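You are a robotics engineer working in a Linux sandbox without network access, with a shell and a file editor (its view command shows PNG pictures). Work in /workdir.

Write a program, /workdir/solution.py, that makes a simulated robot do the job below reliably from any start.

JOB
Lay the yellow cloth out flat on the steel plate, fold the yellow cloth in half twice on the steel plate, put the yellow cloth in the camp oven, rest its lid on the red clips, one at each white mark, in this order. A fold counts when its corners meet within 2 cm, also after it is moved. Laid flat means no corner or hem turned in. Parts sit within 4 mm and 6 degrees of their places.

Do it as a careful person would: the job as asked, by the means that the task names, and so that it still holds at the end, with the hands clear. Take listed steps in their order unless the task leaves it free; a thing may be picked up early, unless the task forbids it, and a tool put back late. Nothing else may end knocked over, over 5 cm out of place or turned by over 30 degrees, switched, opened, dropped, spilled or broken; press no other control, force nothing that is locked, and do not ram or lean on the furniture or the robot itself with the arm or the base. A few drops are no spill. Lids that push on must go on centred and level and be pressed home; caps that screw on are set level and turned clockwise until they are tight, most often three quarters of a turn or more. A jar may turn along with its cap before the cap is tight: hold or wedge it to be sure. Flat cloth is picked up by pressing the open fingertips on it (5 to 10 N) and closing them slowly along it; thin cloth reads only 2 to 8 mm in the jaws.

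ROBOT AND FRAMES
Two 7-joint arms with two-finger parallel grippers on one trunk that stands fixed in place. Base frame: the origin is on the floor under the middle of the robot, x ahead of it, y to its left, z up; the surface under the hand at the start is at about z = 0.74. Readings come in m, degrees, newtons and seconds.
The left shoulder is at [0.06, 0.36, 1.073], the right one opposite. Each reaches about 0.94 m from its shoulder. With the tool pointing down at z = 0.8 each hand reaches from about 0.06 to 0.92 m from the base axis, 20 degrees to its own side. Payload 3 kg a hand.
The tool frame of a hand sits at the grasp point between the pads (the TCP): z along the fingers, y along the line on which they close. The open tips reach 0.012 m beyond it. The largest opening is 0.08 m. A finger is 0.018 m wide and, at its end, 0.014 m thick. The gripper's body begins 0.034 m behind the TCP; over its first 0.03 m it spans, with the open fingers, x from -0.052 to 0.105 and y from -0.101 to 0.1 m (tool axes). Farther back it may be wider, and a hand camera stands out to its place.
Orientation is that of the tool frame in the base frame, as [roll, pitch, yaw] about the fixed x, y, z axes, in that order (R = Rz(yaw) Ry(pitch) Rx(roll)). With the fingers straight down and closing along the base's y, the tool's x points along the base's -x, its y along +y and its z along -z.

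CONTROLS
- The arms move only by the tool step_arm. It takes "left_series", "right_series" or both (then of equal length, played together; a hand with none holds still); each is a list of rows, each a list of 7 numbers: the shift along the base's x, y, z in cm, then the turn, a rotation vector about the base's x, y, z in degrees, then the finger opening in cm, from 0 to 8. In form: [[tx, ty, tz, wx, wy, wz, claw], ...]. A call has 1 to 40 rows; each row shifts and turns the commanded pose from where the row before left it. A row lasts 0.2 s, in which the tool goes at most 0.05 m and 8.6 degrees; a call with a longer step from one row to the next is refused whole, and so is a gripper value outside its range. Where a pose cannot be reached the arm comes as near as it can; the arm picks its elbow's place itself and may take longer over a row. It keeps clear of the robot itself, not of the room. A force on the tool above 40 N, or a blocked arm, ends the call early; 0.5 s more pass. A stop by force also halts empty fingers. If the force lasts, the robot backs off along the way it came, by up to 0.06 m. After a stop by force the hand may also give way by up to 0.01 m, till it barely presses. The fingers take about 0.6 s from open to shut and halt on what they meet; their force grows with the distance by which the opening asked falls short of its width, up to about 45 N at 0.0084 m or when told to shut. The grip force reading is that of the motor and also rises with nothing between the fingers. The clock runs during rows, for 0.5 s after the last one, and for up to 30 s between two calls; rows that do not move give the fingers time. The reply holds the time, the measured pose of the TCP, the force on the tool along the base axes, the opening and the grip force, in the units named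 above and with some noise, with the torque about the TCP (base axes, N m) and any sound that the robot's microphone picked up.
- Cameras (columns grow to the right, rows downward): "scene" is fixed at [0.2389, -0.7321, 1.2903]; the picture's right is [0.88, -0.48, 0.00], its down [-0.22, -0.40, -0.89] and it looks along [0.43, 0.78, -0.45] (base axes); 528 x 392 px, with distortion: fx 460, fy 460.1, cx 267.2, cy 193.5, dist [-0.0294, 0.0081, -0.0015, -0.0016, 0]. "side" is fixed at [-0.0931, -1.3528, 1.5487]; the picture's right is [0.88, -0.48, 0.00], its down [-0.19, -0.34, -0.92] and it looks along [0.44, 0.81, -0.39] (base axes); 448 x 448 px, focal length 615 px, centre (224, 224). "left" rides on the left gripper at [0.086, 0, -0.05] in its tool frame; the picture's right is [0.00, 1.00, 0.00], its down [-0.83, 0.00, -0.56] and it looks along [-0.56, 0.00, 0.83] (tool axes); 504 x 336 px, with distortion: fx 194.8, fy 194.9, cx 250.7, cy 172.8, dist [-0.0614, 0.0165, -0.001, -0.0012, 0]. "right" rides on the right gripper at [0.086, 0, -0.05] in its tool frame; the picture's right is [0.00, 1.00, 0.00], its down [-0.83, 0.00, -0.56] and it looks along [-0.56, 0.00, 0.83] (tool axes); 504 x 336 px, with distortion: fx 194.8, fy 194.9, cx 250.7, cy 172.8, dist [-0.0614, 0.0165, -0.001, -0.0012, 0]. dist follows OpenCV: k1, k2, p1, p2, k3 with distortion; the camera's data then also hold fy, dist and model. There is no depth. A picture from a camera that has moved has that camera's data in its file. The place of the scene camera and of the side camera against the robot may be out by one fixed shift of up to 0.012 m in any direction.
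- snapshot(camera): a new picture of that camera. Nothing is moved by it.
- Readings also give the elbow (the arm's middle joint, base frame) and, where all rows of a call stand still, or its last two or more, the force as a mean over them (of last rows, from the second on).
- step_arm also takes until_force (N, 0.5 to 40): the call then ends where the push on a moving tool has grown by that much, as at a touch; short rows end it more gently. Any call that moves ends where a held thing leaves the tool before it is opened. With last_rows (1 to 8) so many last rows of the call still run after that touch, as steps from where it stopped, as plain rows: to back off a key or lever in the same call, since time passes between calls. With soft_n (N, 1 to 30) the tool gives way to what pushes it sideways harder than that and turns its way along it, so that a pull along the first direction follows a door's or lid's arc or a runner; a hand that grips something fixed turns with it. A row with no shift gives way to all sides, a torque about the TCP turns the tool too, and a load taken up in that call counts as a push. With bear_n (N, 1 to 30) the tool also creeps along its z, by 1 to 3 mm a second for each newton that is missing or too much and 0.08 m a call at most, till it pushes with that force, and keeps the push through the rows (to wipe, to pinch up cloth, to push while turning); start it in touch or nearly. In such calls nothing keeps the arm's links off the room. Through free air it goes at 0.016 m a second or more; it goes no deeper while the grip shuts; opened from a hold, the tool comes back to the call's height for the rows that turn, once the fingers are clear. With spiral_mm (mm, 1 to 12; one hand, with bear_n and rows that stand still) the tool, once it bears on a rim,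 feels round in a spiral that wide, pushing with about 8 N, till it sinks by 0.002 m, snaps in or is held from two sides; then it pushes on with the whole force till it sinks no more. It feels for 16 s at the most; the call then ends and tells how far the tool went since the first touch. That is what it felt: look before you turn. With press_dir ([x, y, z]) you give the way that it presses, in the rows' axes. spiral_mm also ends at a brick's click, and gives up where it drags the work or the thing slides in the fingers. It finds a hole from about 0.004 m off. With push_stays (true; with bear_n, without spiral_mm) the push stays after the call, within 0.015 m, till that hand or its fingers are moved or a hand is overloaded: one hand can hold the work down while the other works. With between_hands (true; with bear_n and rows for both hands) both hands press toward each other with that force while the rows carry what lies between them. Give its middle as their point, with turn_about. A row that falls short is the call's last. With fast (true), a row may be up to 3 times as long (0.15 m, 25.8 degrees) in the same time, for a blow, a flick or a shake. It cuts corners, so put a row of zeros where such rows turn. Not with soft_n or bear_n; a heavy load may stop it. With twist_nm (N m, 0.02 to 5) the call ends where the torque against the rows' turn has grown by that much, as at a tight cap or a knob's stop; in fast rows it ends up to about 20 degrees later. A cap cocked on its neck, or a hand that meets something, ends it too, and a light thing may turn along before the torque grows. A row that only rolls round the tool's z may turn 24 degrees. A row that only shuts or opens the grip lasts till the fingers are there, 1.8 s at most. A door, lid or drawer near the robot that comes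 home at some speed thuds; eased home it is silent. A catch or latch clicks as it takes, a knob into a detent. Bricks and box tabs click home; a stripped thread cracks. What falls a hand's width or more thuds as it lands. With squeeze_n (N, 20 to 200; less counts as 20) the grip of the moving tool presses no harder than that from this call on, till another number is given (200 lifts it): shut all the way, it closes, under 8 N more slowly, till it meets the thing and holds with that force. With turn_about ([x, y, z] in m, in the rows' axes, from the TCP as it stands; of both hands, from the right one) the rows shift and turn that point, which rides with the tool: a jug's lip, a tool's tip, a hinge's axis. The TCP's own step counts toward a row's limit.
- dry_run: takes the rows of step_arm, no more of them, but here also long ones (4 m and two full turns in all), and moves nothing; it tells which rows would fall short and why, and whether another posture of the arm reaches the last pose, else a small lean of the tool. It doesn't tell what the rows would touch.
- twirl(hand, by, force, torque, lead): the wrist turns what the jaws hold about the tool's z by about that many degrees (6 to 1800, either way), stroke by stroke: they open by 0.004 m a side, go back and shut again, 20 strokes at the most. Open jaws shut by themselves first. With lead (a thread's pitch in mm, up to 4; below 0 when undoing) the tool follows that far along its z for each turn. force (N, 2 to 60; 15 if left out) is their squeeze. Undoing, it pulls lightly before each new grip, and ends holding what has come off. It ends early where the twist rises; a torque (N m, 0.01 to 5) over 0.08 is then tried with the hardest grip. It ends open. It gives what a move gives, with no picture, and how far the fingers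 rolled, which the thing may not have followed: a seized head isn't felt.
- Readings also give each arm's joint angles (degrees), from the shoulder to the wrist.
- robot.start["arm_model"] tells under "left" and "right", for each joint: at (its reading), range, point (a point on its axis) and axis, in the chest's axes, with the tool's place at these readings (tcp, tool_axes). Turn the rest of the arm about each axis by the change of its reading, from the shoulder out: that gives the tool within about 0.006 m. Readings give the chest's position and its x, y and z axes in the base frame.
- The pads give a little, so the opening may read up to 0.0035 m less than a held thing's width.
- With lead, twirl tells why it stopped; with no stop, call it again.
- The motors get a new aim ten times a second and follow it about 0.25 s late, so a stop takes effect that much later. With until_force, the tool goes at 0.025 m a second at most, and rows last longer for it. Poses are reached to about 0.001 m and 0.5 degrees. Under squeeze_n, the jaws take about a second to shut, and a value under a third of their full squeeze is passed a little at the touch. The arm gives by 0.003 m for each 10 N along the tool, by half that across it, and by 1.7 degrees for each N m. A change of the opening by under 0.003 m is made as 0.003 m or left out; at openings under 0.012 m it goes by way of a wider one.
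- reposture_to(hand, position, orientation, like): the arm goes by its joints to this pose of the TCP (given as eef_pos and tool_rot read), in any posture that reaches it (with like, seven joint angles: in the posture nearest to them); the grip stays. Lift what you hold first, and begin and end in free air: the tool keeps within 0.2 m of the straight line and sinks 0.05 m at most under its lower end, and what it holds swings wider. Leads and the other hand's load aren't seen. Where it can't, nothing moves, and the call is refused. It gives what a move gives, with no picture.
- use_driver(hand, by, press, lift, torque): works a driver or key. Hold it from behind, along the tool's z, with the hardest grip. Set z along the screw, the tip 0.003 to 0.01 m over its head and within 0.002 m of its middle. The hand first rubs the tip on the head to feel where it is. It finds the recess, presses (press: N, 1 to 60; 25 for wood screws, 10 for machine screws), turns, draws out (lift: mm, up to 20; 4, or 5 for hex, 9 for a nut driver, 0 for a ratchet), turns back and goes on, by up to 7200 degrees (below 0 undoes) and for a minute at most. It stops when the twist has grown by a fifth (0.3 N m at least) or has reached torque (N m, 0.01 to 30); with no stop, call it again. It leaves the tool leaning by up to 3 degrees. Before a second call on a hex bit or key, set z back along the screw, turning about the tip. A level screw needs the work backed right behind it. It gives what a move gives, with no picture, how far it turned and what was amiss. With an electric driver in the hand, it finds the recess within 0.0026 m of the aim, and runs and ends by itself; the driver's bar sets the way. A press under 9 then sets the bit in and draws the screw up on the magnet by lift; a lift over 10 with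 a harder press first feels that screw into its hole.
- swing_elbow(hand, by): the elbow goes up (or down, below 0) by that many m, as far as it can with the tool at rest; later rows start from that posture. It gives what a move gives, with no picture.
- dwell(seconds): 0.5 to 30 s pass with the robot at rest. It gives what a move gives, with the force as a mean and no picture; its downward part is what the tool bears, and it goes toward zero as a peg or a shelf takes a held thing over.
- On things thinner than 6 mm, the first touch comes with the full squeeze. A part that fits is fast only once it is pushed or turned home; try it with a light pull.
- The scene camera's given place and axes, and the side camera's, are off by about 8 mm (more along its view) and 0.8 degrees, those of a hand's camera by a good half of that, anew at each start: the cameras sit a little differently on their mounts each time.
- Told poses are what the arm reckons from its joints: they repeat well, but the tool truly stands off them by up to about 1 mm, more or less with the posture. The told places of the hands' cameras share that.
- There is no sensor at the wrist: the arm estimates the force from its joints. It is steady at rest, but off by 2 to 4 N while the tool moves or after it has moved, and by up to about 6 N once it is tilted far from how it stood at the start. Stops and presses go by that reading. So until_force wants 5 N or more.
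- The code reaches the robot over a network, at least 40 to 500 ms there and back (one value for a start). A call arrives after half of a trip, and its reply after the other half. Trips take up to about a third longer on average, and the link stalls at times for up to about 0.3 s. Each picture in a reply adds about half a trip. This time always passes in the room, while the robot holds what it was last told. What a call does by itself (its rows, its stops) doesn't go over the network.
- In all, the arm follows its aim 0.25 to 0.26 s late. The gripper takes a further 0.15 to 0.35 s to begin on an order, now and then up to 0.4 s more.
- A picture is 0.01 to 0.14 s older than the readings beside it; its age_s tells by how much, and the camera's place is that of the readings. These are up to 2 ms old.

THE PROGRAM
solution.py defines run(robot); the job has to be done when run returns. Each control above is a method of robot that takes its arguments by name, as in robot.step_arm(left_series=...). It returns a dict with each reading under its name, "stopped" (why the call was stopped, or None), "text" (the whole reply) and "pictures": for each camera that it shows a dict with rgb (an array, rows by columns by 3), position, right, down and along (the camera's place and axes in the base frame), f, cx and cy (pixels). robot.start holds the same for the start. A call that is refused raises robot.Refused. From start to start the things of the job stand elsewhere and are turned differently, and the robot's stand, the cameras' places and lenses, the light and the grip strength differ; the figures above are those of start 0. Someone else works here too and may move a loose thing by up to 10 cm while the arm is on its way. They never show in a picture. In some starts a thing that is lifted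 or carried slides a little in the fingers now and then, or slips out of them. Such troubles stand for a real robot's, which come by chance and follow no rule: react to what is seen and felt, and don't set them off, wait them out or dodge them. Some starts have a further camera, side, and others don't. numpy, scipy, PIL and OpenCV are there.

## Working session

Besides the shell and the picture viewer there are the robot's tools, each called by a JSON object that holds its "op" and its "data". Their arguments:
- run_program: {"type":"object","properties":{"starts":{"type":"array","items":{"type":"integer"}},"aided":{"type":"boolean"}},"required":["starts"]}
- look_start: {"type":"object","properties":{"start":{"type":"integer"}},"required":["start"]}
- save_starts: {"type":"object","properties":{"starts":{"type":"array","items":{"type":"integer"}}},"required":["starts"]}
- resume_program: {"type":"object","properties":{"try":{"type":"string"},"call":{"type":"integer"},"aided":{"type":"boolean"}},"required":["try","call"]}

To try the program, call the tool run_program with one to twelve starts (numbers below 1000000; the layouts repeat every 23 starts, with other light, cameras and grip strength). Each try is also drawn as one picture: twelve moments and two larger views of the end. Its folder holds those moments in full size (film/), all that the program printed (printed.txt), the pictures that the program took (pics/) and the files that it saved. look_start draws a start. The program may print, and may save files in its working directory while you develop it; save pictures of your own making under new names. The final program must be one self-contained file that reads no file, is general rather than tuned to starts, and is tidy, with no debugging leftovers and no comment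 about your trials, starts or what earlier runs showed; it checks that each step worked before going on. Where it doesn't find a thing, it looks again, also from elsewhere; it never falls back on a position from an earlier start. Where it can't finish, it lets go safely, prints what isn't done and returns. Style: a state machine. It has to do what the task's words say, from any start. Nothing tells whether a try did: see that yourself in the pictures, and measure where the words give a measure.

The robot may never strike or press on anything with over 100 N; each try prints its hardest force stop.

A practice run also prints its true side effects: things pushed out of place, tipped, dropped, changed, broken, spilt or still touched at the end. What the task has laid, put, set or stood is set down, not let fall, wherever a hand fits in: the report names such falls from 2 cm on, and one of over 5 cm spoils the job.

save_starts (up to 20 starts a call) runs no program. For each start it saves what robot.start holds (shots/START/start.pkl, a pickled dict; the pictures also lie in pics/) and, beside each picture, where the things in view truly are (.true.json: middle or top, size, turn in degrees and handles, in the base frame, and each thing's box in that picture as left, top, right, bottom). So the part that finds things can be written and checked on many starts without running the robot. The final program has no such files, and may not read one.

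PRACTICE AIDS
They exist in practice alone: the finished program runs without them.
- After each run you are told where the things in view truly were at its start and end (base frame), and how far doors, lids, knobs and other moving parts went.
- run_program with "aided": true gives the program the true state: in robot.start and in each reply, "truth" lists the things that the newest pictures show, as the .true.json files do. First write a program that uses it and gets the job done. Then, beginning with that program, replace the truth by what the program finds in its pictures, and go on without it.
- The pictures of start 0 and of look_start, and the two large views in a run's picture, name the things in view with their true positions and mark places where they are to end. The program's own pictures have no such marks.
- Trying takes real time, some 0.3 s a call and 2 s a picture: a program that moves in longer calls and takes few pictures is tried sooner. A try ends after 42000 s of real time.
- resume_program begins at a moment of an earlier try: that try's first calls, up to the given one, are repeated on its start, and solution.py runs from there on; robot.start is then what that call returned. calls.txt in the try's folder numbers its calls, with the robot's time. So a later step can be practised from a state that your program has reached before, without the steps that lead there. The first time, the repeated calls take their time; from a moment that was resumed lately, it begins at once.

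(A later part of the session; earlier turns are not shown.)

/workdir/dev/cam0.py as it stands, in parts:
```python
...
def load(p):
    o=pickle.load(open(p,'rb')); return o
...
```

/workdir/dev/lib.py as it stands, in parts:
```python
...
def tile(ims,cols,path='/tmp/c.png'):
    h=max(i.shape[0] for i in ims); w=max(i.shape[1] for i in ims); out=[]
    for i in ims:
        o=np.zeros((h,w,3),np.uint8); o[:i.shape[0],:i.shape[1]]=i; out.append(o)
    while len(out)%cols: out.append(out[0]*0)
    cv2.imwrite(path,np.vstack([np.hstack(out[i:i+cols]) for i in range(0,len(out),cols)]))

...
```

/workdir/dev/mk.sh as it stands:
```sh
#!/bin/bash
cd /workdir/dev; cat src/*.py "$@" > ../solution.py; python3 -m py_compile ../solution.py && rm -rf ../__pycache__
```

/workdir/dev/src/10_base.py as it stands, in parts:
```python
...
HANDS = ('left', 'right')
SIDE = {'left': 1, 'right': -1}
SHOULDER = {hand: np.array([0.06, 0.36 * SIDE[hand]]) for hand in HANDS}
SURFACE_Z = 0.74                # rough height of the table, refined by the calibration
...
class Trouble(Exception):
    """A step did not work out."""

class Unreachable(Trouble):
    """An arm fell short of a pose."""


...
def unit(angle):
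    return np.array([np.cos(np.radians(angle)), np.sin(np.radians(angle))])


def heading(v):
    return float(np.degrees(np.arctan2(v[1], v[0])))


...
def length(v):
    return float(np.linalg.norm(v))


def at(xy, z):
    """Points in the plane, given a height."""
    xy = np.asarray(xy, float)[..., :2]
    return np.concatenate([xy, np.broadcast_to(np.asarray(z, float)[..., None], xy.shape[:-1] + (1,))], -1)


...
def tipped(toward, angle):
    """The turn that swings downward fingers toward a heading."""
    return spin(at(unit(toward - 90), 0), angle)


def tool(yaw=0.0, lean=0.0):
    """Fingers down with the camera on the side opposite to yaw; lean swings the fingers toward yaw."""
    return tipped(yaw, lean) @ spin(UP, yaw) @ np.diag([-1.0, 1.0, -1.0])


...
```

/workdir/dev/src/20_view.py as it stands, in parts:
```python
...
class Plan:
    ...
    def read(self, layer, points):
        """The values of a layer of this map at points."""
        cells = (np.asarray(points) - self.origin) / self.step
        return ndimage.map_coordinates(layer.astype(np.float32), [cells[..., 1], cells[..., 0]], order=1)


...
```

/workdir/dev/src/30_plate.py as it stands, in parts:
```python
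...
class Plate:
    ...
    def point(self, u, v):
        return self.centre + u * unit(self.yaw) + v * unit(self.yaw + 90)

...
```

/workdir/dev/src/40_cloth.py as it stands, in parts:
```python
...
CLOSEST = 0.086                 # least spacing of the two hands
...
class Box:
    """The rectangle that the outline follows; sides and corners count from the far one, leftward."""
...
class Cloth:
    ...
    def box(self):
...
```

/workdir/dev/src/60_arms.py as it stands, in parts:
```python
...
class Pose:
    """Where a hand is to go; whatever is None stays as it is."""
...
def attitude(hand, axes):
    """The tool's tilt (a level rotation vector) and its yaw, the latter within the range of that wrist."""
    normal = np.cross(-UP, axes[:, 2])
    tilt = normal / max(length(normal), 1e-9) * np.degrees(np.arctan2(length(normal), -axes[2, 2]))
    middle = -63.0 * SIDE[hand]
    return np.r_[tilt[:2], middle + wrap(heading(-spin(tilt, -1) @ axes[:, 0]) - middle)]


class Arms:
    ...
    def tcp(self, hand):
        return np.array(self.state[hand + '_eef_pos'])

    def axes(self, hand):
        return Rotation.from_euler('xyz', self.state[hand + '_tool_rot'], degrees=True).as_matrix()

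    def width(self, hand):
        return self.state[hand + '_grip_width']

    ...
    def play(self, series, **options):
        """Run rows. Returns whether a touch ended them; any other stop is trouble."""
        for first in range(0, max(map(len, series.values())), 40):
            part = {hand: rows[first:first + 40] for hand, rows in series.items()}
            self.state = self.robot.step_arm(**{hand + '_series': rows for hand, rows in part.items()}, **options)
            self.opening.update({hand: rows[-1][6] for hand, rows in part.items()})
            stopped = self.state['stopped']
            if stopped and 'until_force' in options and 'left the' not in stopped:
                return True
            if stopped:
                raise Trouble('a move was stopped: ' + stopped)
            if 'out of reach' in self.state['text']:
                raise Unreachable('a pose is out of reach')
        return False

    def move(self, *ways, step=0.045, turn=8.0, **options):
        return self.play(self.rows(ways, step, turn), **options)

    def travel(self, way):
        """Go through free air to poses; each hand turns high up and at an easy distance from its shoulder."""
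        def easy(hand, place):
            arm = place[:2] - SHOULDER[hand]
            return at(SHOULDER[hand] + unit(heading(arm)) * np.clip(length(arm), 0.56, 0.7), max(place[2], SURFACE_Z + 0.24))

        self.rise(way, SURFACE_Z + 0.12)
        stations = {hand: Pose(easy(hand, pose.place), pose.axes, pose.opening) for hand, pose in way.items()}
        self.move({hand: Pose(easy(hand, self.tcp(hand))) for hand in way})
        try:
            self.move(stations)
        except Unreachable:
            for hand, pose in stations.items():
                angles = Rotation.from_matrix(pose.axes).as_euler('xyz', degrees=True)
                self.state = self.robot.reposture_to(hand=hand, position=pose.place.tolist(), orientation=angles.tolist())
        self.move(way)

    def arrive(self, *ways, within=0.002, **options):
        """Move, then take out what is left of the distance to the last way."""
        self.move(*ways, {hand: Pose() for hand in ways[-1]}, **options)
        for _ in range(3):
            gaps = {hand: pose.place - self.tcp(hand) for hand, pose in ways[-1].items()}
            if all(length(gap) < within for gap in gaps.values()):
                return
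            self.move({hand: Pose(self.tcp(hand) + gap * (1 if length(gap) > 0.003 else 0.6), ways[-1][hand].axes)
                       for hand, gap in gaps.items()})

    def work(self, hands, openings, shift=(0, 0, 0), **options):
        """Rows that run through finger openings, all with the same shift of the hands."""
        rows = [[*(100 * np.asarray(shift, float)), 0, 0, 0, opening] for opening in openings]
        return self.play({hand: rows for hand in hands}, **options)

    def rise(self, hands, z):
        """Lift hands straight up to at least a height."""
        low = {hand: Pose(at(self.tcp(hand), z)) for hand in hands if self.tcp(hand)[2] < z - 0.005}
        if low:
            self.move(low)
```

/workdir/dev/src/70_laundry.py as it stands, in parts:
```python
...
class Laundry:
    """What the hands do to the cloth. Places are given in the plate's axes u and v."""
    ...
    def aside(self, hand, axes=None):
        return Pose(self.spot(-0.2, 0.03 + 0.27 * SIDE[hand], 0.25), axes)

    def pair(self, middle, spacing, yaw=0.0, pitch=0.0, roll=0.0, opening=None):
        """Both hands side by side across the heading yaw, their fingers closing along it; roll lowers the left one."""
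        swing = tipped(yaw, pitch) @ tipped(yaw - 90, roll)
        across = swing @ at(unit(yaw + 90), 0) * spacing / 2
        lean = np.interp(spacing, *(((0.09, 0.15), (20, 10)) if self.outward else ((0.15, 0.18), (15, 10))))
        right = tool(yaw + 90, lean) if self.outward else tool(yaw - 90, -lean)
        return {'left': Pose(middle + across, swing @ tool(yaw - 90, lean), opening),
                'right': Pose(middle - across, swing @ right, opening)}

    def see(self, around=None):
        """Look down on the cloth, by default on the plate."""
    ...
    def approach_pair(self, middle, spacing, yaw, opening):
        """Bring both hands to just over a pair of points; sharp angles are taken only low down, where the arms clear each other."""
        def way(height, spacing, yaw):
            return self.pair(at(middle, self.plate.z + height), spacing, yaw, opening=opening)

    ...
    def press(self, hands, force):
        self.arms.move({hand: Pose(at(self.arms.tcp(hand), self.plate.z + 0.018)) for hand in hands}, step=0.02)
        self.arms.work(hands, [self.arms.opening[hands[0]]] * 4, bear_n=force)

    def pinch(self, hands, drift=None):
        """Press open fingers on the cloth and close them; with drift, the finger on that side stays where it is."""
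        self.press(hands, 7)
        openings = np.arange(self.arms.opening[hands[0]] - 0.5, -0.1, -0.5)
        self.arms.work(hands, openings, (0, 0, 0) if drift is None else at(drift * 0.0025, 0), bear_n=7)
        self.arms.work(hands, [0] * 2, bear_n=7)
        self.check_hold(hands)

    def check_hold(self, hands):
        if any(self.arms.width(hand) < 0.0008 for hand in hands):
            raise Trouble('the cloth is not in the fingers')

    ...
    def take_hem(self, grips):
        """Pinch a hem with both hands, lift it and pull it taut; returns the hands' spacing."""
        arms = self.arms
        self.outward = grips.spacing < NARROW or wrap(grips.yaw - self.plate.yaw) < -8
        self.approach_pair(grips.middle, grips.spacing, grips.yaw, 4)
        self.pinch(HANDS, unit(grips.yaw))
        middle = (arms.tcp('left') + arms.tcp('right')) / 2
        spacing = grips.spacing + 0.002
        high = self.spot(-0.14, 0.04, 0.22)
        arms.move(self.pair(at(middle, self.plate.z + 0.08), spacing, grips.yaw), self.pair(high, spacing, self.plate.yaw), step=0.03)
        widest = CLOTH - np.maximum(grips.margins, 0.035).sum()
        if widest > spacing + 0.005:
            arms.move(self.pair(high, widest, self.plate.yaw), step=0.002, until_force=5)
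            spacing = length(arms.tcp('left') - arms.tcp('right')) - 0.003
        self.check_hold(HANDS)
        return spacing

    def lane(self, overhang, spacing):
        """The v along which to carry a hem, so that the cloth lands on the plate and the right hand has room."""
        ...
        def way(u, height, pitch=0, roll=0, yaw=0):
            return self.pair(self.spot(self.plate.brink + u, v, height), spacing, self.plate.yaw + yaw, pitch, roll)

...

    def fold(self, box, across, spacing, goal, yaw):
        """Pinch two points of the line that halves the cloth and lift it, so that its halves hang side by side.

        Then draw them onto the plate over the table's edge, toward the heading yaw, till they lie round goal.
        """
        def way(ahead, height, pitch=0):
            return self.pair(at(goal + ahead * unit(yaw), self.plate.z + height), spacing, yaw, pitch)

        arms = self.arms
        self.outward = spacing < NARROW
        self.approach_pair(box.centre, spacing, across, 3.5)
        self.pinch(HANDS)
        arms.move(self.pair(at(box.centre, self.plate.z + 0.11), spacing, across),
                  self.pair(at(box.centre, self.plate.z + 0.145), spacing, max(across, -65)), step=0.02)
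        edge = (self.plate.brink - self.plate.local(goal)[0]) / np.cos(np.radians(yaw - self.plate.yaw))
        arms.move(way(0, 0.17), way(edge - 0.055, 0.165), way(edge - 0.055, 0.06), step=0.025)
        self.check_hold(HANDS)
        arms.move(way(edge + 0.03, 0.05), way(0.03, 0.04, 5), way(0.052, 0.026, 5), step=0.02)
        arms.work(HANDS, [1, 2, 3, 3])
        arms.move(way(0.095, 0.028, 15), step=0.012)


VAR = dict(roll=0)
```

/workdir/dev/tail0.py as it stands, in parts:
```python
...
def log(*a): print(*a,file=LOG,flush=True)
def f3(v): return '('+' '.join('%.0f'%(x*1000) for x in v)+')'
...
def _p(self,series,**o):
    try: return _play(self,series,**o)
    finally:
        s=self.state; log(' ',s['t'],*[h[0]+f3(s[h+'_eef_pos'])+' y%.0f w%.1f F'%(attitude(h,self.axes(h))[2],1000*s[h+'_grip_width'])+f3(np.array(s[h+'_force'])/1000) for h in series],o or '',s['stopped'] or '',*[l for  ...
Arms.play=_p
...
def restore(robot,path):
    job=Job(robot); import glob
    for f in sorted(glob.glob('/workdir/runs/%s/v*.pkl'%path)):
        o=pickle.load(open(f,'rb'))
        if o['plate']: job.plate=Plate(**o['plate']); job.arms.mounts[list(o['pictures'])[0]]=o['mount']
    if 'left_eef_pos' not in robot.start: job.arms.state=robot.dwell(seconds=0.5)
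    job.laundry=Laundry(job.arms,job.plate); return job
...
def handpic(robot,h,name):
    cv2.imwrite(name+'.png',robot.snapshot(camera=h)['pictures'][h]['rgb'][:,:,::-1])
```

View /tmp/c.png

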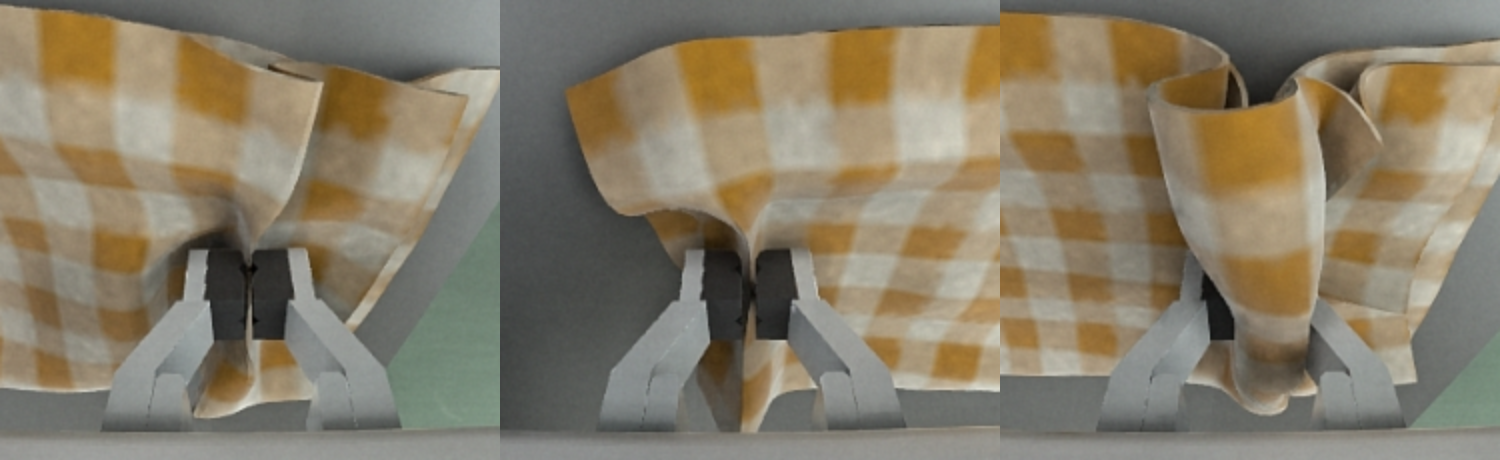

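```bash
cd /workdir/dev; cat >> tail0.py <<'E'
def pop():
    ls=open('/workdir/dev/queue.txt').read().split('\n'); open('/workdir/dev/queue.txt','w').write('\n'.join(ls[1:])); log('VAR',ls[0]); return eval(ls[0])
def true(job,name): return [t for t in job.arms.truth if t['name']==name][0]
def errs(job,n):
    try: T=np.array(true(job,'yellow cloth')['own_corners'])
    except IndexError: return '?'
    D=np.sort(np.linalg.norm(T[:,None]-T[None],axis=2),1)
    return '[%s]'%' '.join('%.0f'%(1000*d) for d in (np.unique(D[:,1]) if n==1 else [D.max()]))
E
python3 - <<'E'
p='src/70_laundry.py'; s=open(p).read()
s=s.replace("""    def pinch(self, hands, drift=None):""","""    def pinch(self, hands, drift=None, force=7):""")
s=s.replace("self.press(hands, 7)\n        openings","self.press(hands, force)\n        openings").replace("at(drift * 0.0025, 0), bear_n=7)\n        self.arms.work(hands, [0] * 2, bear_n=7)","at(drift * 0.0025, 0), bear_n=force)\n        self.arms.work(hands, [0] * 2, bear_n=force)")
s=s.replace("def fold(self, box, across, spacing, goal, yaw):","def fold(self, box, across, spacing, goal, yaw, opening=3.5, force=7):")
s=s.replace("across, 3.5)\n        self.pinch(HANDS)","across, opening)\n        self.pinch(HANDS, None, force)")
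s=s.replace("""        self.check_hold(HANDS)
        arms.move(way(edge + 0.03, 0.05), way(0.03, 0.04, 5), way(0.052, 0.026, 5), step=0.02)""","""        self.check_hold(HANDS)
        VAR['w'] = [round(1000 * arms.width(h), 1) for h in HANDS]
        crease = 0.07 - opening / 200
        arms.move(way(edge + 0.03, 0.05), way(crease - 0.022, 0.04, 5), way(crease, 0.026, 5), step=0.02)""")
open(p,'w').write(s)
E
cat > exp20.py <<'E'
def run(robot):
    job=restore(robot,'032_start3'); arms=job.arms; L=job.laundry; pl=job.plate
    arms.opening={'left':8,'right':3}
    op,F=pop()
    b=Box(np.array([0.675,0.115]),7.6,None,None,None)
    try: L.fold(b,b.yaw-90,CLOSEST,pl.point(-0.1,0.055),pl.yaw-3,op,F)
    except Trouble as e: print(e); arms.work(HANDS,[2,4,5])
    TAG[0]='fold2'; L.see(); print(op,F,VAR.get('w'),errs(job,2))
E
printf '5.5,7\n5,16\n3.5,25\n7,10\n' > queue.txt; ./mk.sh tail0.py exp20.py
```

```text
(no output)
```

{"op": "resume_program", "data": {"try": "032_start3", "call": 140, "aided": true}}

```text
start 3: the program ran to its end; ended at 355 s after 16 calls; force stops 0; side effects: none; picture: runs/035_start3/film.png
truly, at the start (base frame, m): yellow cloth middle [0.676, 0.537, 0.759], its own corners [[0.671, 0.546, 0.741], [0.682, 0.451, 0.746], [0.697, 0.456, 0.763], [0.602, 0.611, 0.741]], 29% lying open; steel plate top [0.765, 0.085, 0.74], turned -90.0 degrees; oven top [0.815, -0.189, 0.766], turned -96.0 degrees; camp oven middle [0.815, -0.189, 0.786], turned -96.0 degrees; rim clip middle [0.605, -0.122, 0.76], turned -89.0 degrees; rim clip middle [0.606, -0.176, 0.76], turned -89.0 degrees; rim clip middle [0.607, -0.23, 0.76], turned -89.0 degrees; rim clip middle [0.608, -0.284, 0.76], turned -89.0 degrees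; rim clip middle [0.609, -0.338, 0.76], turned -89.0 degrees; camp oven lid middle [0.929, 0.452, 0.766], turned -105.0 degrees; clip board middle [0.607, -0.23, 0.752], turned -89.0 degrees
truly, at the end (base frame, m): yellow cloth middle [0.672, 0.116, 0.743], its own corners [[0.629, -0.031, 0.742], [0.629, -0.026, 0.741], [0.59, 0.244, 0.741], [0.588, 0.236, 0.744]], 50% lying open; steel plate top [0.765, 0.085, 0.74], turned -90.0 degrees; oven top [0.815, -0.189, 0.766], turned -96.0 degrees; camp oven middle [0.815, -0.189, 0.786], turned -96.0 degrees; rim clip middle [0.605, -0.122, 0.76], turned -89.0 degrees; rim clip middle [0.606, -0.176, 0.76], turned -89.0 degrees; rim clip middle [0.607, -0.23, 0.76], turned -89.0 degrees; rim clip middle [0.608, -0.284, 0.76], turned -89.0 degrees; rim clip middle [0.609, -0.338, 0.76], turned -89.0 degrees; camp oven lid middle [0.929, 0.452, 0.766], turned -105.0 degrees; clip board middle [0.607, -0.23, 0.752], turned -89.0 degrees
a move was stopped: stopped in row 10 (left hand): the held thing left the tool; the commanded pose is now the measured one
5.5 7 None [278]
```

{"op": "resume_program", "data": {"try": "032_start3", "call": 140, "aided": true}}

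```text
start 3: the program ran to its end; ended at 385 s after 21 calls; force stops 0; side effects: none; picture: runs/036_start3/film.png
truly, at the start (base frame, m): yellow cloth middle [0.676, 0.537, 0.759], its own corners [[0.671, 0.546, 0.741], [0.682, 0.451, 0.746], [0.697, 0.456, 0.763], [0.602, 0.611, 0.741]], 29% lying open; steel plate top [0.765, 0.085, 0.74], turned -90.0 degrees; oven top [0.815, -0.189, 0.766], turned -96.0 degrees; camp oven middle [0.815, -0.189, 0.786], turned -96.0 degrees; rim clip middle [0.605, -0.122, 0.76], turned -89.0 degrees; rim clip middle [0.606, -0.176, 0.76], turned -89.0 degrees; rim clip middle [0.607, -0.23, 0.76], turned -89.0 degrees; rim clip middle [0.608, -0.284, 0.76], turned -89.0 degrees; rim clip middle [0.609, -0.338, 0.76], turned -89.0 degrees; camp oven lid middle [0.929, 0.452, 0.766], turned -105.0 degrees; clip board middle [0.607, -0.23, 0.752], turned -89.0 degrees
truly, at the end (base frame, m): yellow cloth middle [0.701, 0.136, 0.745], its own corners [[0.64, 0.07, 0.742], [0.626, 0.087, 0.741], [0.624, 0.078, 0.742], [0.634, 0.074, 0.746]], 27% lying open; steel plate top [0.765, 0.085, 0.74], turned -90.0 degrees; oven top [0.815, -0.189, 0.766], turned -96.0 degrees; camp oven middle [0.815, -0.189, 0.786], turned -96.0 degrees; rim clip middle [0.605, -0.122, 0.76], turned -89.0 degrees; rim clip middle [0.606, -0.176, 0.76], turned -89.0 degrees; rim clip middle [0.607, -0.23, 0.76], turned -89.0 degrees; rim clip middle [0.608, -0.284, 0.76], turned -89.0 degrees; rim clip middle [0.609, -0.338, 0.76], turned -89.0 degrees; camp oven lid middle [0.929, 0.452, 0.766], turned -105.0 degrees; clip board middle [0.607, -0.23, 0.752], turned -89.0 degrees
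5 16 [2.3, 3.5] [22]
```

{"op": "resume_program", "data": {"try": "032_start3", "call": 140, "aided": true}}

```text
start 3: the program ran to its end; ended at 376 s after 21 calls; force stops 0; side effects: none; picture: runs/037_start3/film.png
truly, at the start (base frame, m): yellow cloth middle [0.676, 0.537, 0.759], its own corners [[0.671, 0.546, 0.741], [0.682, 0.451, 0.746], [0.697, 0.456, 0.763], [0.602, 0.611, 0.741]], 29% lying open; steel plate top [0.765, 0.085, 0.74], turned -90.0 degrees; oven top [0.815, -0.189, 0.766], turned -96.0 degrees; camp oven middle [0.815, -0.189, 0.786], turned -96.0 degrees; rim clip middle [0.605, -0.122, 0.76], turned -89.0 degrees; rim clip middle [0.606, -0.176, 0.76], turned -89.0 degrees; rim clip middle [0.607, -0.23, 0.76], turned -89.0 degrees; rim clip middle [0.608, -0.284, 0.76], turned -89.0 degrees; rim clip middle [0.609, -0.338, 0.76], turned -89.0 degrees; camp oven lid middle [0.929, 0.452, 0.766], turned -105.0 degrees; clip board middle [0.607, -0.23, 0.752], turned -89.0 degrees
truly, at the end (base frame, m): yellow cloth middle [0.675, 0.161, 0.745], its own corners [[0.633, 0.062, 0.742], [0.57, 0.214, 0.741], [0.566, 0.207, 0.742], [0.625, 0.07, 0.742]], 35% lying open; steel plate top [0.765, 0.085, 0.74], turned -90.0 degrees; oven top [0.815, -0.189, 0.766], turned -96.0 degrees; camp oven middle [0.815, -0.189, 0.786], turned -96.0 degrees; rim clip middle [0.605, -0.122, 0.76], turned -89.0 degrees; rim clip middle [0.606, -0.176, 0.76], turned -89.0 degrees; rim clip middle [0.607, -0.23, 0.76], turned -89.0 degrees; rim clip middle [0.608, -0.284, 0.76], turned -89.0 degrees; rim clip middle [0.609, -0.338, 0.76], turned -89.0 degrees; camp oven lid middle [0.929, 0.452, 0.766],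 turned -105.0 degrees; clip board middle [0.607, -0.23, 0.752], turned -89.0 degrees
3.5 25 [2.0, 2.0] [165]
```

{"op": "resume_program", "data": {"try": "032_start3", "call": 140, "aided": true}}

```text
start 3: the program ran to its end; ended at 378 s after 21 calls; force stops 0; side effects: none; picture: runs/038_start3/film.png
truly, at the start (base frame, m): yellow cloth middle [0.676, 0.537, 0.759], its own corners [[0.671, 0.546, 0.741], [0.682, 0.451, 0.746], [0.697, 0.456, 0.763], [0.602, 0.611, 0.741]], 29% lying open; steel plate top [0.765, 0.085, 0.74], turned -90.0 degrees; oven top [0.815, -0.189, 0.766], turned -96.0 degrees; camp oven middle [0.815, -0.189, 0.786], turned -96.0 degrees; rim clip middle [0.605, -0.122, 0.76], turned -89.0 degrees; rim clip middle [0.606, -0.176, 0.76], turned -89.0 degrees; rim clip middle [0.607, -0.23, 0.76], turned -89.0 degrees; rim clip middle [0.608, -0.284, 0.76], turned -89.0 degrees; rim clip middle [0.609, -0.338, 0.76], turned -89.0 degrees; camp oven lid middle [0.929, 0.452, 0.766], turned -105.0 degrees; clip board middle [0.607, -0.23, 0.752], turned -89.0 degrees
truly, at the end (base frame, m): yellow cloth middle [0.711, 0.134, 0.744], its own corners [[0.665, 0.059, 0.741], [0.665, 0.062, 0.743], [0.633, 0.074, 0.741], [0.646, 0.065, 0.745]], 27% lying open; steel plate top [0.765, 0.085, 0.74], turned -90.0 degrees; oven top [0.815, -0.189, 0.766], turned -96.0 degrees; camp oven middle [0.815, -0.189, 0.786], turned -96.0 degrees; rim clip middle [0.605, -0.122, 0.76], turned -89.0 degrees; rim clip middle [0.606, -0.176, 0.76], turned -89.0 degrees; rim clip middle [0.607, -0.23, 0.76], turned -89.0 degrees; rim clip middle [0.608, -0.284, 0.76], turned -89.0 degrees; rim clip middle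 [0.609, -0.338, 0.76], turned -89.0 degrees; camp oven lid middle [0.929, 0.452, 0.766], turned -105.0 degrees; clip board middle [0.607, -0.23, 0.752], turned -89.0 degrees
7 10 [3.5, 3.2] [35]
```

```bash
cd /workdir/dev; python3 - <<'E'
p='src/70_laundry.py'; s=open(p).read()
a=s.index("    def pinch("); b=s.index("    def check_hold")
s=s[:a]+'''    def pinch(self, hands, drift=None, force=7):
        """Press open fingers on the cloth and close them; with drift, the finger on that side stays where it is."""
        arms, shift = self.arms, (0, 0, 0) if drift is None else at(drift * 0.0025, 0)
        self.press(hands, force)
        for _ in range(4):
            widest = 100 * max(arms.width(hand) for hand in hands)
            try:
                arms.work(hands, [*np.arange(widest - 0.5, 0.2, -0.5), 0], shift, bear_n=force)
                break
            except Slipped:
                continue
        arms.work(hands, [0] * 2, bear_n=force)
        self.check_hold(hands)

'''+s[b:]
s=s.replace("raise Trouble('the cloth is not in the fingers')","raise Slipped('the cloth is not in the fingers')")
open(p,'w').write(s)
p='src/10_base.py'; s=open(p).read()
s=s.replace('''class Unreachable(Trouble):''','''class Slipped(Trouble):
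    """A hand lost what it held."""


class Unreachable(Trouble):''')
open(p,'w').write(s)
p='src/60_arms.py'; s=open(p).read()
s=s.replace("""            if stopped and 'until_force' in options and 'left the' not in stopped:
                return True
""","""            if stopped and 'left the tool' in stopped:
                raise Slipped('a hand lost its hold')
            if stopped and 'until_force' in options:
                return True
""")
open(p,'w').write(s)
E
cat > exp19.py <<'E'
def run(robot):
    job=restore(robot,'032_start3'); arms=job.arms; L=job.laundry; pl=job.plate
    arms.opening={'left':8,'right':3}
    c=np.array([0.675,0.115]); yaw=7.6; a=unit(yaw); b=unit(yaw+90)
    arms.move({'right':L.aside('right')})
    arms.move({'left':Pose(at(c,0.95),tool(-90),4)})
    out=[]
    def test(name,edge,inward,ty,inside,outside,tilt,F):
        op=(inside+outside)*100; p=edge+inward*(inside-outside)/2
        R=tipped(heading(inward),tilt)@tool(ty)
        arms.move({'left':Pose(at(arms.tcp('left'),0.80))},{'left':Pose(at(p,0.80),R,op)})
        arms.arrive({'left':Pose(at(p,0.775),R,op)})
        try: L.pinch(('left',),inward,F)
        except Trouble: pass
        w=arms.width('left')
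        try: arms.move({'left':Pose(arms.tcp('left')+[0,0,0.03])})
        except Trouble: pass
        w2=arms.width('left')
        handpic(robot,'left','o%d'%len(out))
        try: L.press(('left',),4); arms.work(('left',),np.arange(1,op+0.1,0.5),-at(inward*0.0025,0),bear_n=4)
        except Trouble: arms.work(('left',),[2,3,4])
        out.append('%s %.1f/%.1f'%(name,w*1000,w2*1000))
    test('R0',c-0.1365*b,b,yaw,0.025,0.008,0,7)
    test('L4',c+0.1365*b,-b,yaw,0.025,0.008,4,7)
    test('N8',c-0.068*a+0.04*b,a,yaw-90,0.025,0.008,8,7)
    test('N3',c-0.068*a-0.05*b,a,yaw-90,0.025,0.008,3,18)
    print(*out,sep='; ')
    TAG[0]='end'; L.see()
E
./mk.sh tail0.py exp19.py
```

```text
(no output)
```

{"op": "resume_program", "data": {"try": "032_start3", "call": 140, "aided": true}}

```text
start 3: the program crashed; ended at 333 s after 5 calls; force stops 1, the hardest at 52 N; side effects: ov oven is still touched; picture: runs/039_start3/film.png
truly, at the start (base frame, m): yellow cloth middle [0.676, 0.537, 0.759], its own corners [[0.671, 0.546, 0.741], [0.682, 0.451, 0.746], [0.697, 0.456, 0.763], [0.602, 0.611, 0.741]], 29% lying open; steel plate top [0.765, 0.085, 0.74], turned -90.0 degrees; oven top [0.815, -0.189, 0.766], turned -96.0 degrees; camp oven middle [0.815, -0.189, 0.786], turned -96.0 degrees; rim clip middle [0.605, -0.122, 0.76], turned -89.0 degrees; rim clip middle [0.606, -0.176, 0.76], turned -89.0 degrees; rim clip middle [0.607, -0.23, 0.76], turned -89.0 degrees; rim clip middle [0.608, -0.284, 0.76], turned -89.0 degrees; rim clip middle [0.609, -0.338, 0.76], turned -89.0 degrees; camp oven lid middle [0.929, 0.452, 0.766], turned -105.0 degrees; clip board middle [0.607, -0.23, 0.752], turned -89.0 degrees
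truly, at the end (base frame, m): yellow cloth middle [0.671, 0.115, 0.742], its own corners [[0.626, -0.032, 0.742], [0.625, -0.025, 0.741], [0.591, 0.244, 0.741], [0.59, 0.242, 0.744]], 51% lying open; steel plate top [0.765, 0.085, 0.74], turned -90.0 degrees; oven top [0.816, -0.189, 0.766], turned -97.0 degrees; camp oven middle [0.816, -0.189, 0.786], turned -97.0 degrees; rim clip middle [0.605, -0.122, 0.76], turned -89.0 degrees; rim clip middle [0.606, -0.176, 0.76], turned -89.0 degrees; rim clip middle [0.607, -0.23, 0.76], turned -89.0 degrees; rim clip middle [0.608, -0.284, 0.76], turned -89.0 degrees; rim clip middle [0.609, -0.338, 0.76], turned -89.0 degrees; camp oven lid middle [0.929, 0.452, 0.766], turned -105.0 degrees; clip board middle [0.607, -0.23, 0.752], turned -89.0 degrees; camp oven leaflet middle [1.107, 0.041, 0.873], turned -90.0 degrees
Traceback (most recent call last):
  File "solution.py", line 928, in run
    test('R0',c-0.1365*b,b,yaw,0.025,0.008,0,7)
    ~~~~^^^^^^^^^^^^^^^^^^^^^^^^^^^^^^^^^^^^^^^
  File "solution.py", line 917, in test
    arms.arrive({'left':Pose(at(p,0.775),R,op)})
    ~~~~~~~~~~~^^^^^^^^^^^^^^^^^^^^^^^^^^^^^^^^^
  File "solution.py", line 624, in arrive
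    self.move({hand: Pose(self.tcp(hand) + gap * (1 if length(gap) > 0.003 else 0.6), ways[-1][hand].axes)
    ~~~~~~~~~^^^^^^^^^^^^^^^^^^^^^^^^^^^^^^^^^^^^^^^^^^^^^^^^^^^^^^^^^^^^^^^^^^^^^^^^^^^^^^^^^^^^^^^^^^^^^
  File "solution.py", line 598, in move
    return self.play(self.rows(ways, step, turn), **options)
           ~~~~~~~~~^^^^^^^^^^^^^^^^^^^^^^^^^^^^^^^^^^^^^^^^
  File "solution.py", line 879, in _p
    try: return _play(self,series,**o)
                ~~~~~^^^^^^^^^^^^^^^^^
  File "solution.py", line 592, in play
    raise Trouble('a move was stopped: ' + stopped)
<run_path>.Trouble: a move was stopped: stopped in row 1 (left hand): the force on the tool passed its limit at 52 N (the readings are from after the stop); the commanded pose is now the measured one
```

```bash
cd /workdir/dev; cat > hp.py <<'E'
exec(open('/workdir/dev/lib.py').read())
fs=[f for a in sys.argv[1:] for f in sorted(glob.glob('/workdir/runs/'+a))]
ims=[cv2.resize(cv2.imread(f)[120:330,140:370],None,fx=1.7,fy=1.7) for f in fs]
tile(ims,min(5,len(ims)))
E
python3 hp.py '039_start3/o*.png'
```

```text
Traceback (most recent call last):
  File "/workdir/dev/hp.py", line 4, in <module>
    tile(ims,min(5,len(ims)))
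    ~~~~^^^^^^^^^^^^^^^^^^^^^
  File "<string>", line 10, in tile
ValueError: max() iterable argument is empty
```

View /tmp/c.png

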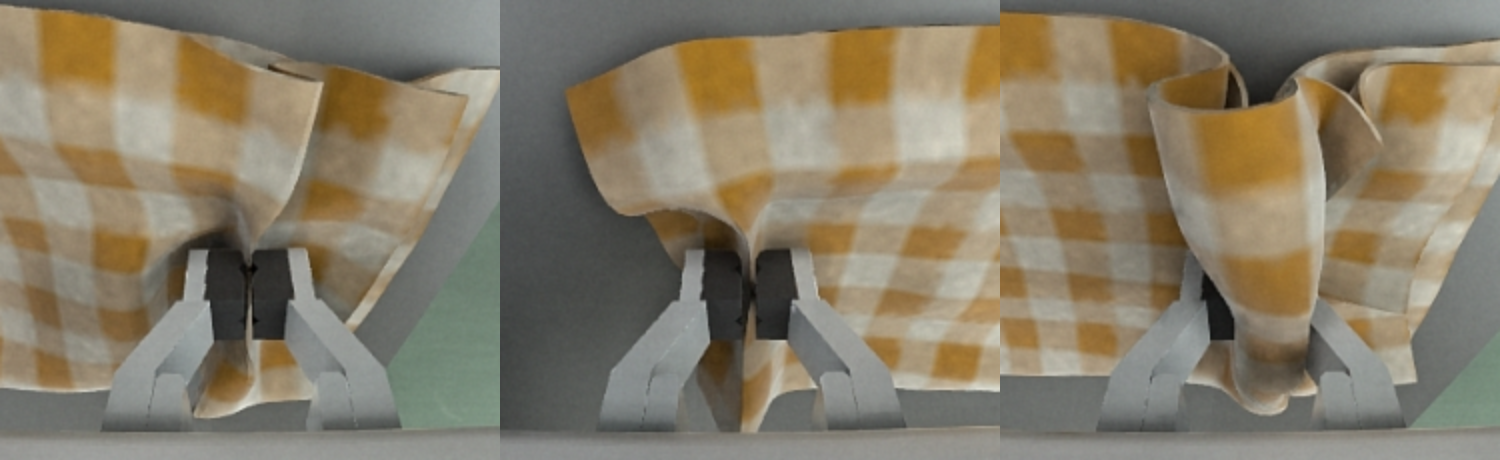

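```bash
cd /workdir/dev; python3 - <<'E'
s=open('exp19.py').read()
a=s.index("    test('R0'"); b=s.index("    print(")
s=s[:a]+"""    test('L0',c+0.1365*b,-b,yaw,0.025,0.008,0,7)
    test('L4',c+0.1365*b+0.04*a,-b,yaw,0.025,0.008,4,7)
    test('N8',c-0.068*a+0.04*b,a,yaw-90,0.025,0.008,8,7)
    test('N3',c-0.068*a-0.04*b,a,yaw-90,0.025,0.008,3,18)
    test('N15',c-0.068*a-0.1*b,a,yaw-90,0.015,0.008,15,7)
"""+s[b:]
open('exp19.py','w').write(s)
E
./mk.sh tail0.py exp19.py
```

```text
(no output)
```

{"op": "resume_program", "data": {"try": "032_start3", "call": 140, "aided": true}}

```text
start 3: the program ran to its end; ended at 424 s after 64 calls; force stops 0; side effects: none; picture: runs/040_start3/film.png
truly, at the start (base frame, m): yellow cloth middle [0.676, 0.537, 0.759], its own corners [[0.671, 0.546, 0.741], [0.682, 0.451, 0.746], [0.697, 0.456, 0.763], [0.602, 0.611, 0.741]], 29% lying open; steel plate top [0.765, 0.085, 0.74], turned -90.0 degrees; oven top [0.815, -0.189, 0.766], turned -96.0 degrees; camp oven middle [0.815, -0.189, 0.786], turned -96.0 degrees; rim clip middle [0.605, -0.122, 0.76], turned -89.0 degrees; rim clip middle [0.606, -0.176, 0.76], turned -89.0 degrees; rim clip middle [0.607, -0.23, 0.76], turned -89.0 degrees; rim clip middle [0.608, -0.284, 0.76], turned -89.0 degrees; rim clip middle [0.609, -0.338, 0.76], turned -89.0 degrees; camp oven lid middle [0.929, 0.452, 0.766], turned -105.0 degrees; clip board middle [0.607, -0.23, 0.752], turned -89.0 degrees
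truly, at the end (base frame, m): yellow cloth middle [0.663, 0.118, 0.743], its own corners [[0.618, -0.027, 0.742], [0.623, -0.025, 0.741], [0.578, 0.245, 0.741], [0.579, 0.231, 0.743]], 51% lying open; steel plate top [0.765, 0.085, 0.74], turned -90.0 degrees; oven top [0.815, -0.189, 0.766], turned -96.0 degrees; camp oven middle [0.815, -0.189, 0.786], turned -96.0 degrees; rim clip middle [0.605, -0.122, 0.76], turned -89.0 degrees; rim clip middle [0.606, -0.176, 0.76], turned -89.0 degrees; rim clip middle [0.607, -0.23, 0.76], turned -89.0 degrees; rim clip middle [0.608, -0.284, 0.76], turned -89.0 degrees; rim clip middle [0.609, -0.338, 0.76], turned -89.0 degrees; camp oven lid middle [0.929, 0.452, 0.766], turned -105.0 degrees; clip board middle [0.607, -0.23, 0.752], turned -89.0 degrees
L0 2.6/2.6; L4 2.3/2.3; N8 1.4/1.4; N3 0.0/0.0; N15 0.0/0.0
```

```bash
cd /workdir/dev; python3 hp.py '040_start3/o*.png'
```

```text
(no output)
```

View /tmp/c.png

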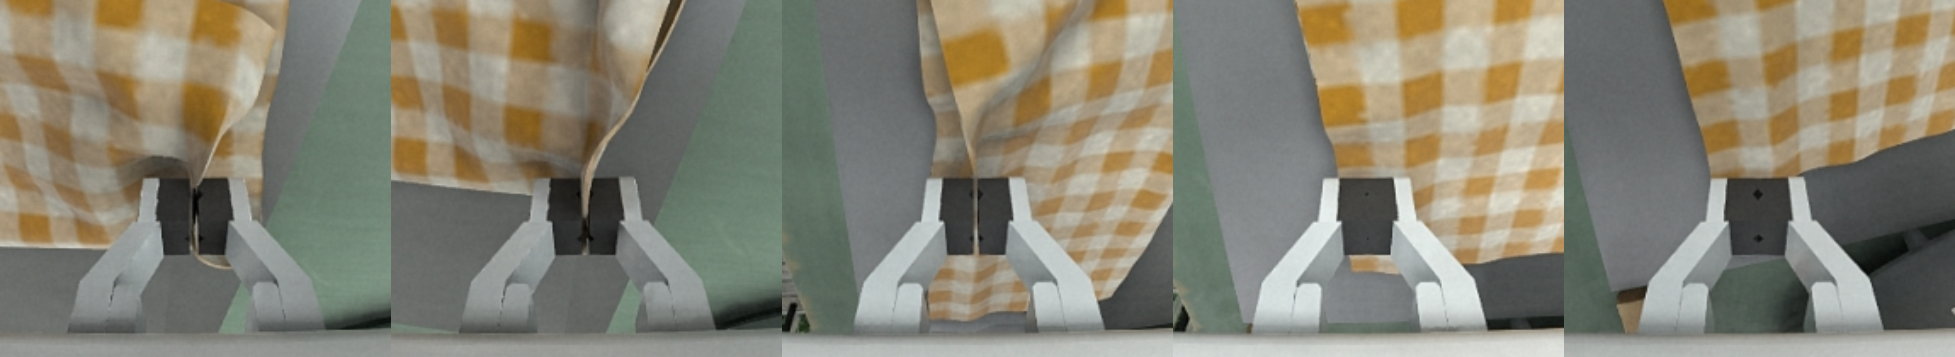

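```bash
cd /workdir/dev; python3 - <<'E'
import pickle
o=pickle.load(open('/workdir/shots/0/start.pkl','rb'))
for h in ('left','right'): print(h,[(j['at'],j['range']) for j in (o['arm_model'][h]['joints'] if 'joints' in o['arm_model'][h] else o['arm_model'][h])] if 1 else '')
E
grep snapshot ../runs/032_start3/calls.txt | tr '\n' ';'; grep -A1 'flat4' ../runs/032_start3/log.txt | cut -c1-200
```

```text
3 3.8 s snapshot;5 6.8 s snapshot;7 11.1 s snapshot;9 15.9 s snapshot;12 24.4 s snapshot;14 27.8 s snapshot;16 32.3 s snapshot;18 37.6 s snapshot;25 61.1 s snapshot;44 110.0 s snapshot;59 143.8 s snapshot;80 186.7 s snapshot;104 237.0 s snapshot;119 269.1 s snapshot;140 320.2 s snapshot;161 378.4 s snapshot;174 411.8 s snapshot;179 427.3 s snapshot;look 14 flat4 left 268.8 (613 -25 741)(885 -21 742)(888 250 742)(611 248 743) 0.98 0.747
Grips(points=[array([0.63901817, 0.21046578]), array([0.63943596, 0.01531422])], margins=array([0.04, 0.04]), corners=array([ True,  True]), worth=np.float64(0.19515200061035287)) Box(centre=array([0.Traceback (most recent call last):
  File "<stdin>", line 3, in <module>
TypeError: string indices must be integers, not 'str'
```

```bash
cd /workdir/dev; python3 - <<'E'
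import pickle
o=pickle.load(open('/workdir/shots/0/start.pkl','rb'))
for h in ('left','right'):
    m=o['arm_model'][h]; print(h,list(m.keys()))
    for k,j in m.items():
        if isinstance(j,dict): print(k,j)
E
```

```text
left ['at', 'range', 'point', 'axis', 'slides', 'tcp', 'tool_axes']
right ['at', 'range', 'point', 'axis', 'slides', 'tcp', 'tool_axes']
```

```bash
cd /workdir/dev; python3 - <<'E'
import pickle, numpy as np
np.set_printoptions(precision=3,suppress=True,linewidth=200)
o=pickle.load(open('/workdir/shots/0/start.pkl','rb'))
for h in ('left','right'):
    m=o['arm_model'][h]; print(h,m['range']); print(np.c_[m['at'],m['point'],m['axis']]); print(m['tcp'],m['tool_axes'])
E
```

```text
left [[-164.0, 164.0], [-99.0, 99.0], [-164.0, 164.0], [6.0, 174.0], [-164.0, 164.0], [-33.0, 179.0], [-209.0, 119.0]]
[[ -3.28    0.06    0.36    0.      0.      0.     -1.   ]
 [ -4.45    0.06    0.36    0.     -0.057   0.998   0.   ]
 [ -0.95    0.035   0.359   0.315   0.077   0.004  -0.997]
 [132.85    0.118   0.365   0.321  -0.074   0.997  -0.001]
 [ -0.1     0.469   0.39    0.148  -0.782  -0.057   0.621]
 [ 51.59    0.469   0.39    0.148  -0.072   0.997   0.   ]
 [ -4.17    0.557   0.397   0.041  -0.     -0.      1.   ]]
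[0.5566, 0.3968, -0.0594] [[-1.0, 0.0002, -0.0001], [0.0002, 1.0, 0.0001], [0.0001, 0.0001, -1.0]]
right [[-164.0, 164.0], [-99.0, 99.0], [-164.0, 164.0], [6.0, 174.0], [-164.0, 164.0], [-33.0, 179.0], [-209.0, 119.0]]
[[ 12.73    0.06   -0.36    0.      0.      0.      1.   ]
 [  5.72    0.06   -0.36    0.     -0.22    0.975   0.   ]
 [  5.46    0.091  -0.353   0.314   0.097   0.022   0.995]
 [113.68    0.169  -0.327   0.306  -0.312   0.95    0.009]
 [ -0.61    0.525  -0.209   0.19    0.827   0.276  -0.49 ]
 [ 60.59    0.525  -0.209   0.19   -0.317   0.949   0.   ]
 [ 18.49    0.608  -0.181   0.083   0.001   0.     -1.   ]]
[0.6083, -0.1814, -0.0172] [[-1.0, 0.0004, -0.0005], [0.0004, 1.0, 0.0004], [0.0005, 0.0004, -1.0]]
```

```bash
cd /workdir/dev; python3 - <<'E'
p='src/60_arms.py'; s=open(p).read()
a=s.index("    def travel("); b=s.index("    def arrive(")
s=s[:a]+'''    def travel(self, way):
        """Go through free air to poses; on the way each arm turns, high up, into a plain posture with its elbow out."""
        def station(hand, place):
            arm = place[:2] - SHOULDER[hand]
            return at(SHOULDER[hand] + unit(heading(arm)) * np.clip(length(arm), 0.56, 0.7), max(place[2], SURFACE_Z + 0.24))

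        self.rise(way, SURFACE_Z + 0.12)
        self.move({hand: Pose(station(hand, self.tcp(hand)), None, pose.opening) for hand, pose in way.items()})
        for hand, pose in way.items():
            inward = -SIDE[hand] * heading(pose.place[:2] - SHOULDER[hand])
            roll = inward + SIDE[hand] * attitude(hand, pose.axes)[2]
            out = np.clip(100 - roll, 0, 15)
            self.state = self.robot.reposture_to(
                hand=hand, position=station(hand, pose.place).tolist(),
                orientation=Rotation.from_matrix(pose.axes).as_euler('xyz', degrees=True).tolist(),
                like=[inward - out, 20, out, 110, 0, 50, float(np.clip(roll, -200, 112))])
        self.move(way)

'''+s[b:]
open(p,'w').write(s)

p='src/70_laundry.py'; s=open(p).read()
s=s.replace("""        lean = np.interp(spacing, *(((0.09, 0.15), (20, 10)) if self.outward else ((0.15, 0.18), (15, 10))))""","""        lean = np.interp(spacing, *(((0.13, 0.15), (20, 10)) if self.outward else ((0.15, 0.18), (15, 10))))""")
s=s.replace("def fold(self, box, across, spacing, goal, yaw, opening=3.5, force=7):","def fold(self, middle, across, spacing, goal, yaw, opening=3.5, force=7):").replace("self.approach_pair(box.centre, spacing","self.approach_pair(middle, spacing").replace("at(box.centre, self.plate.z + 0.11)","at(middle, self.plate.z + 0.11)").replace("at(box.centre, self.plate.z + 0.145)","at(middle, self.plate.z + 0.145)")
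s=s.replace("        VAR['w'] =","        VAR['w'] =")
open(p,'w').write(s)
p='tail0.py'; s=open(p).read()
s=s.replace("+' y%.0f w%.1f F'%(attitude(h,self.axes(h))[2],1000*s[h+'_grip_width'])","+' e%.0f y%.0f w%.1f F'%(100*s[h+'_elbow'][1],attitude(h,self.axes(h))[2],1000*s[h+'_grip_width'])")
open(p,'w').write(s)
E
cat > exp20.py <<'E'
_pinch=Laundry.pinch
def pinch(self,hands,*a):
    _pinch(self,hands,*a)
    if TAG[0]=='fold1': handpic(self.arms.robot,'right','oR'); handpic(self.arms.robot,'left','oL')
Laundry.pinch=pinch
def run(robot):
    job=restore(robot,'032_start3'); arms=job.arms; L=job.laundry; pl=job.plate
    arms.opening={'left':8,'right':8}
    ex,op,F,mn,mf=pop()
    TAG[0]='flat'; b=L.see().box()
    L.fold(b.centre-ex/2*unit(b.yaw),b.yaw,0.2,pl.point(-0.09,0.03),pl.yaw+8)
    TAG[0]='fold1'; b=L.see().box(); log(b); print(errs(job,1),f3(b.size))
    try: L.fold(b.centre+unit(b.yaw)*(mn-mf)/2,b.yaw-90,b.size[0]-mn-mf,pl.point(-0.1,0.055),pl.yaw-3,op,F)
    except Trouble as e: print(e); arms.work(HANDS,[2,4,5])
    TAG[0]='fold2'; L.see(); print(ex,op,F,VAR.get('w'),errs(job,2))
E
printf '0.008,4,7,0.0065,0.008\n' > queue.txt; ./mk.sh tail0.py exp20.py
```

```text
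(no output)
```

{"op": "resume_program", "data": {"try": "032_start3", "call": 119, "aided": true}}

```text
start 3: the program ran to its end; ended at 383 s after 52 calls; force stops 0; side effects: none; picture: runs/041_start3/film.png
truly, at the start (base frame, m): yellow cloth middle [0.676, 0.537, 0.759], its own corners [[0.671, 0.546, 0.741], [0.682, 0.451, 0.746], [0.697, 0.456, 0.763], [0.602, 0.611, 0.741]], 29% lying open; steel plate top [0.765, 0.085, 0.74], turned -90.0 degrees; oven top [0.815, -0.189, 0.766], turned -96.0 degrees; camp oven middle [0.815, -0.189, 0.786], turned -96.0 degrees; rim clip middle [0.605, -0.122, 0.76], turned -89.0 degrees; rim clip middle [0.606, -0.176, 0.76], turned -89.0 degrees; rim clip middle [0.607, -0.23, 0.76], turned -89.0 degrees; rim clip middle [0.608, -0.284, 0.76], turned -89.0 degrees; rim clip middle [0.609, -0.338, 0.76], turned -89.0 degrees; camp oven lid middle [0.929, 0.452, 0.766], turned -105.0 degrees; clip board middle [0.607, -0.23, 0.752], turned -89.0 degrees
truly, at the end (base frame, m): yellow cloth middle [0.653, 0.157, 0.745], its own corners [[0.592, 0.08, 0.742], [0.553, 0.17, 0.741], [0.551, 0.161, 0.743], [0.592, 0.082, 0.743]], 32% lying open; steel plate top [0.765, 0.085, 0.74], turned -90.0 degrees; oven top [0.815, -0.189, 0.766], turned -96.0 degrees; camp oven middle [0.815, -0.189, 0.786], turned -96.0 degrees; rim clip middle [0.605, -0.122, 0.76], turned -89.0 degrees; rim clip middle [0.606, -0.176, 0.76], turned -89.0 degrees; rim clip middle [0.607, -0.23, 0.76], turned -89.0 degrees; rim clip middle [0.608, -0.284, 0.76], turned -89.0 degrees; rim clip middle [0.609, -0.338, 0.76], turned -89.0 degrees; camp oven lid middle [0.929, 0.452, 0.766], turned -105.0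 degrees; clip board middle [0.607, -0.23, 0.752], turned -89.0 degrees
[6 7] (138 279)
0.008 4 7 [3.5, 2.9] [98]
```

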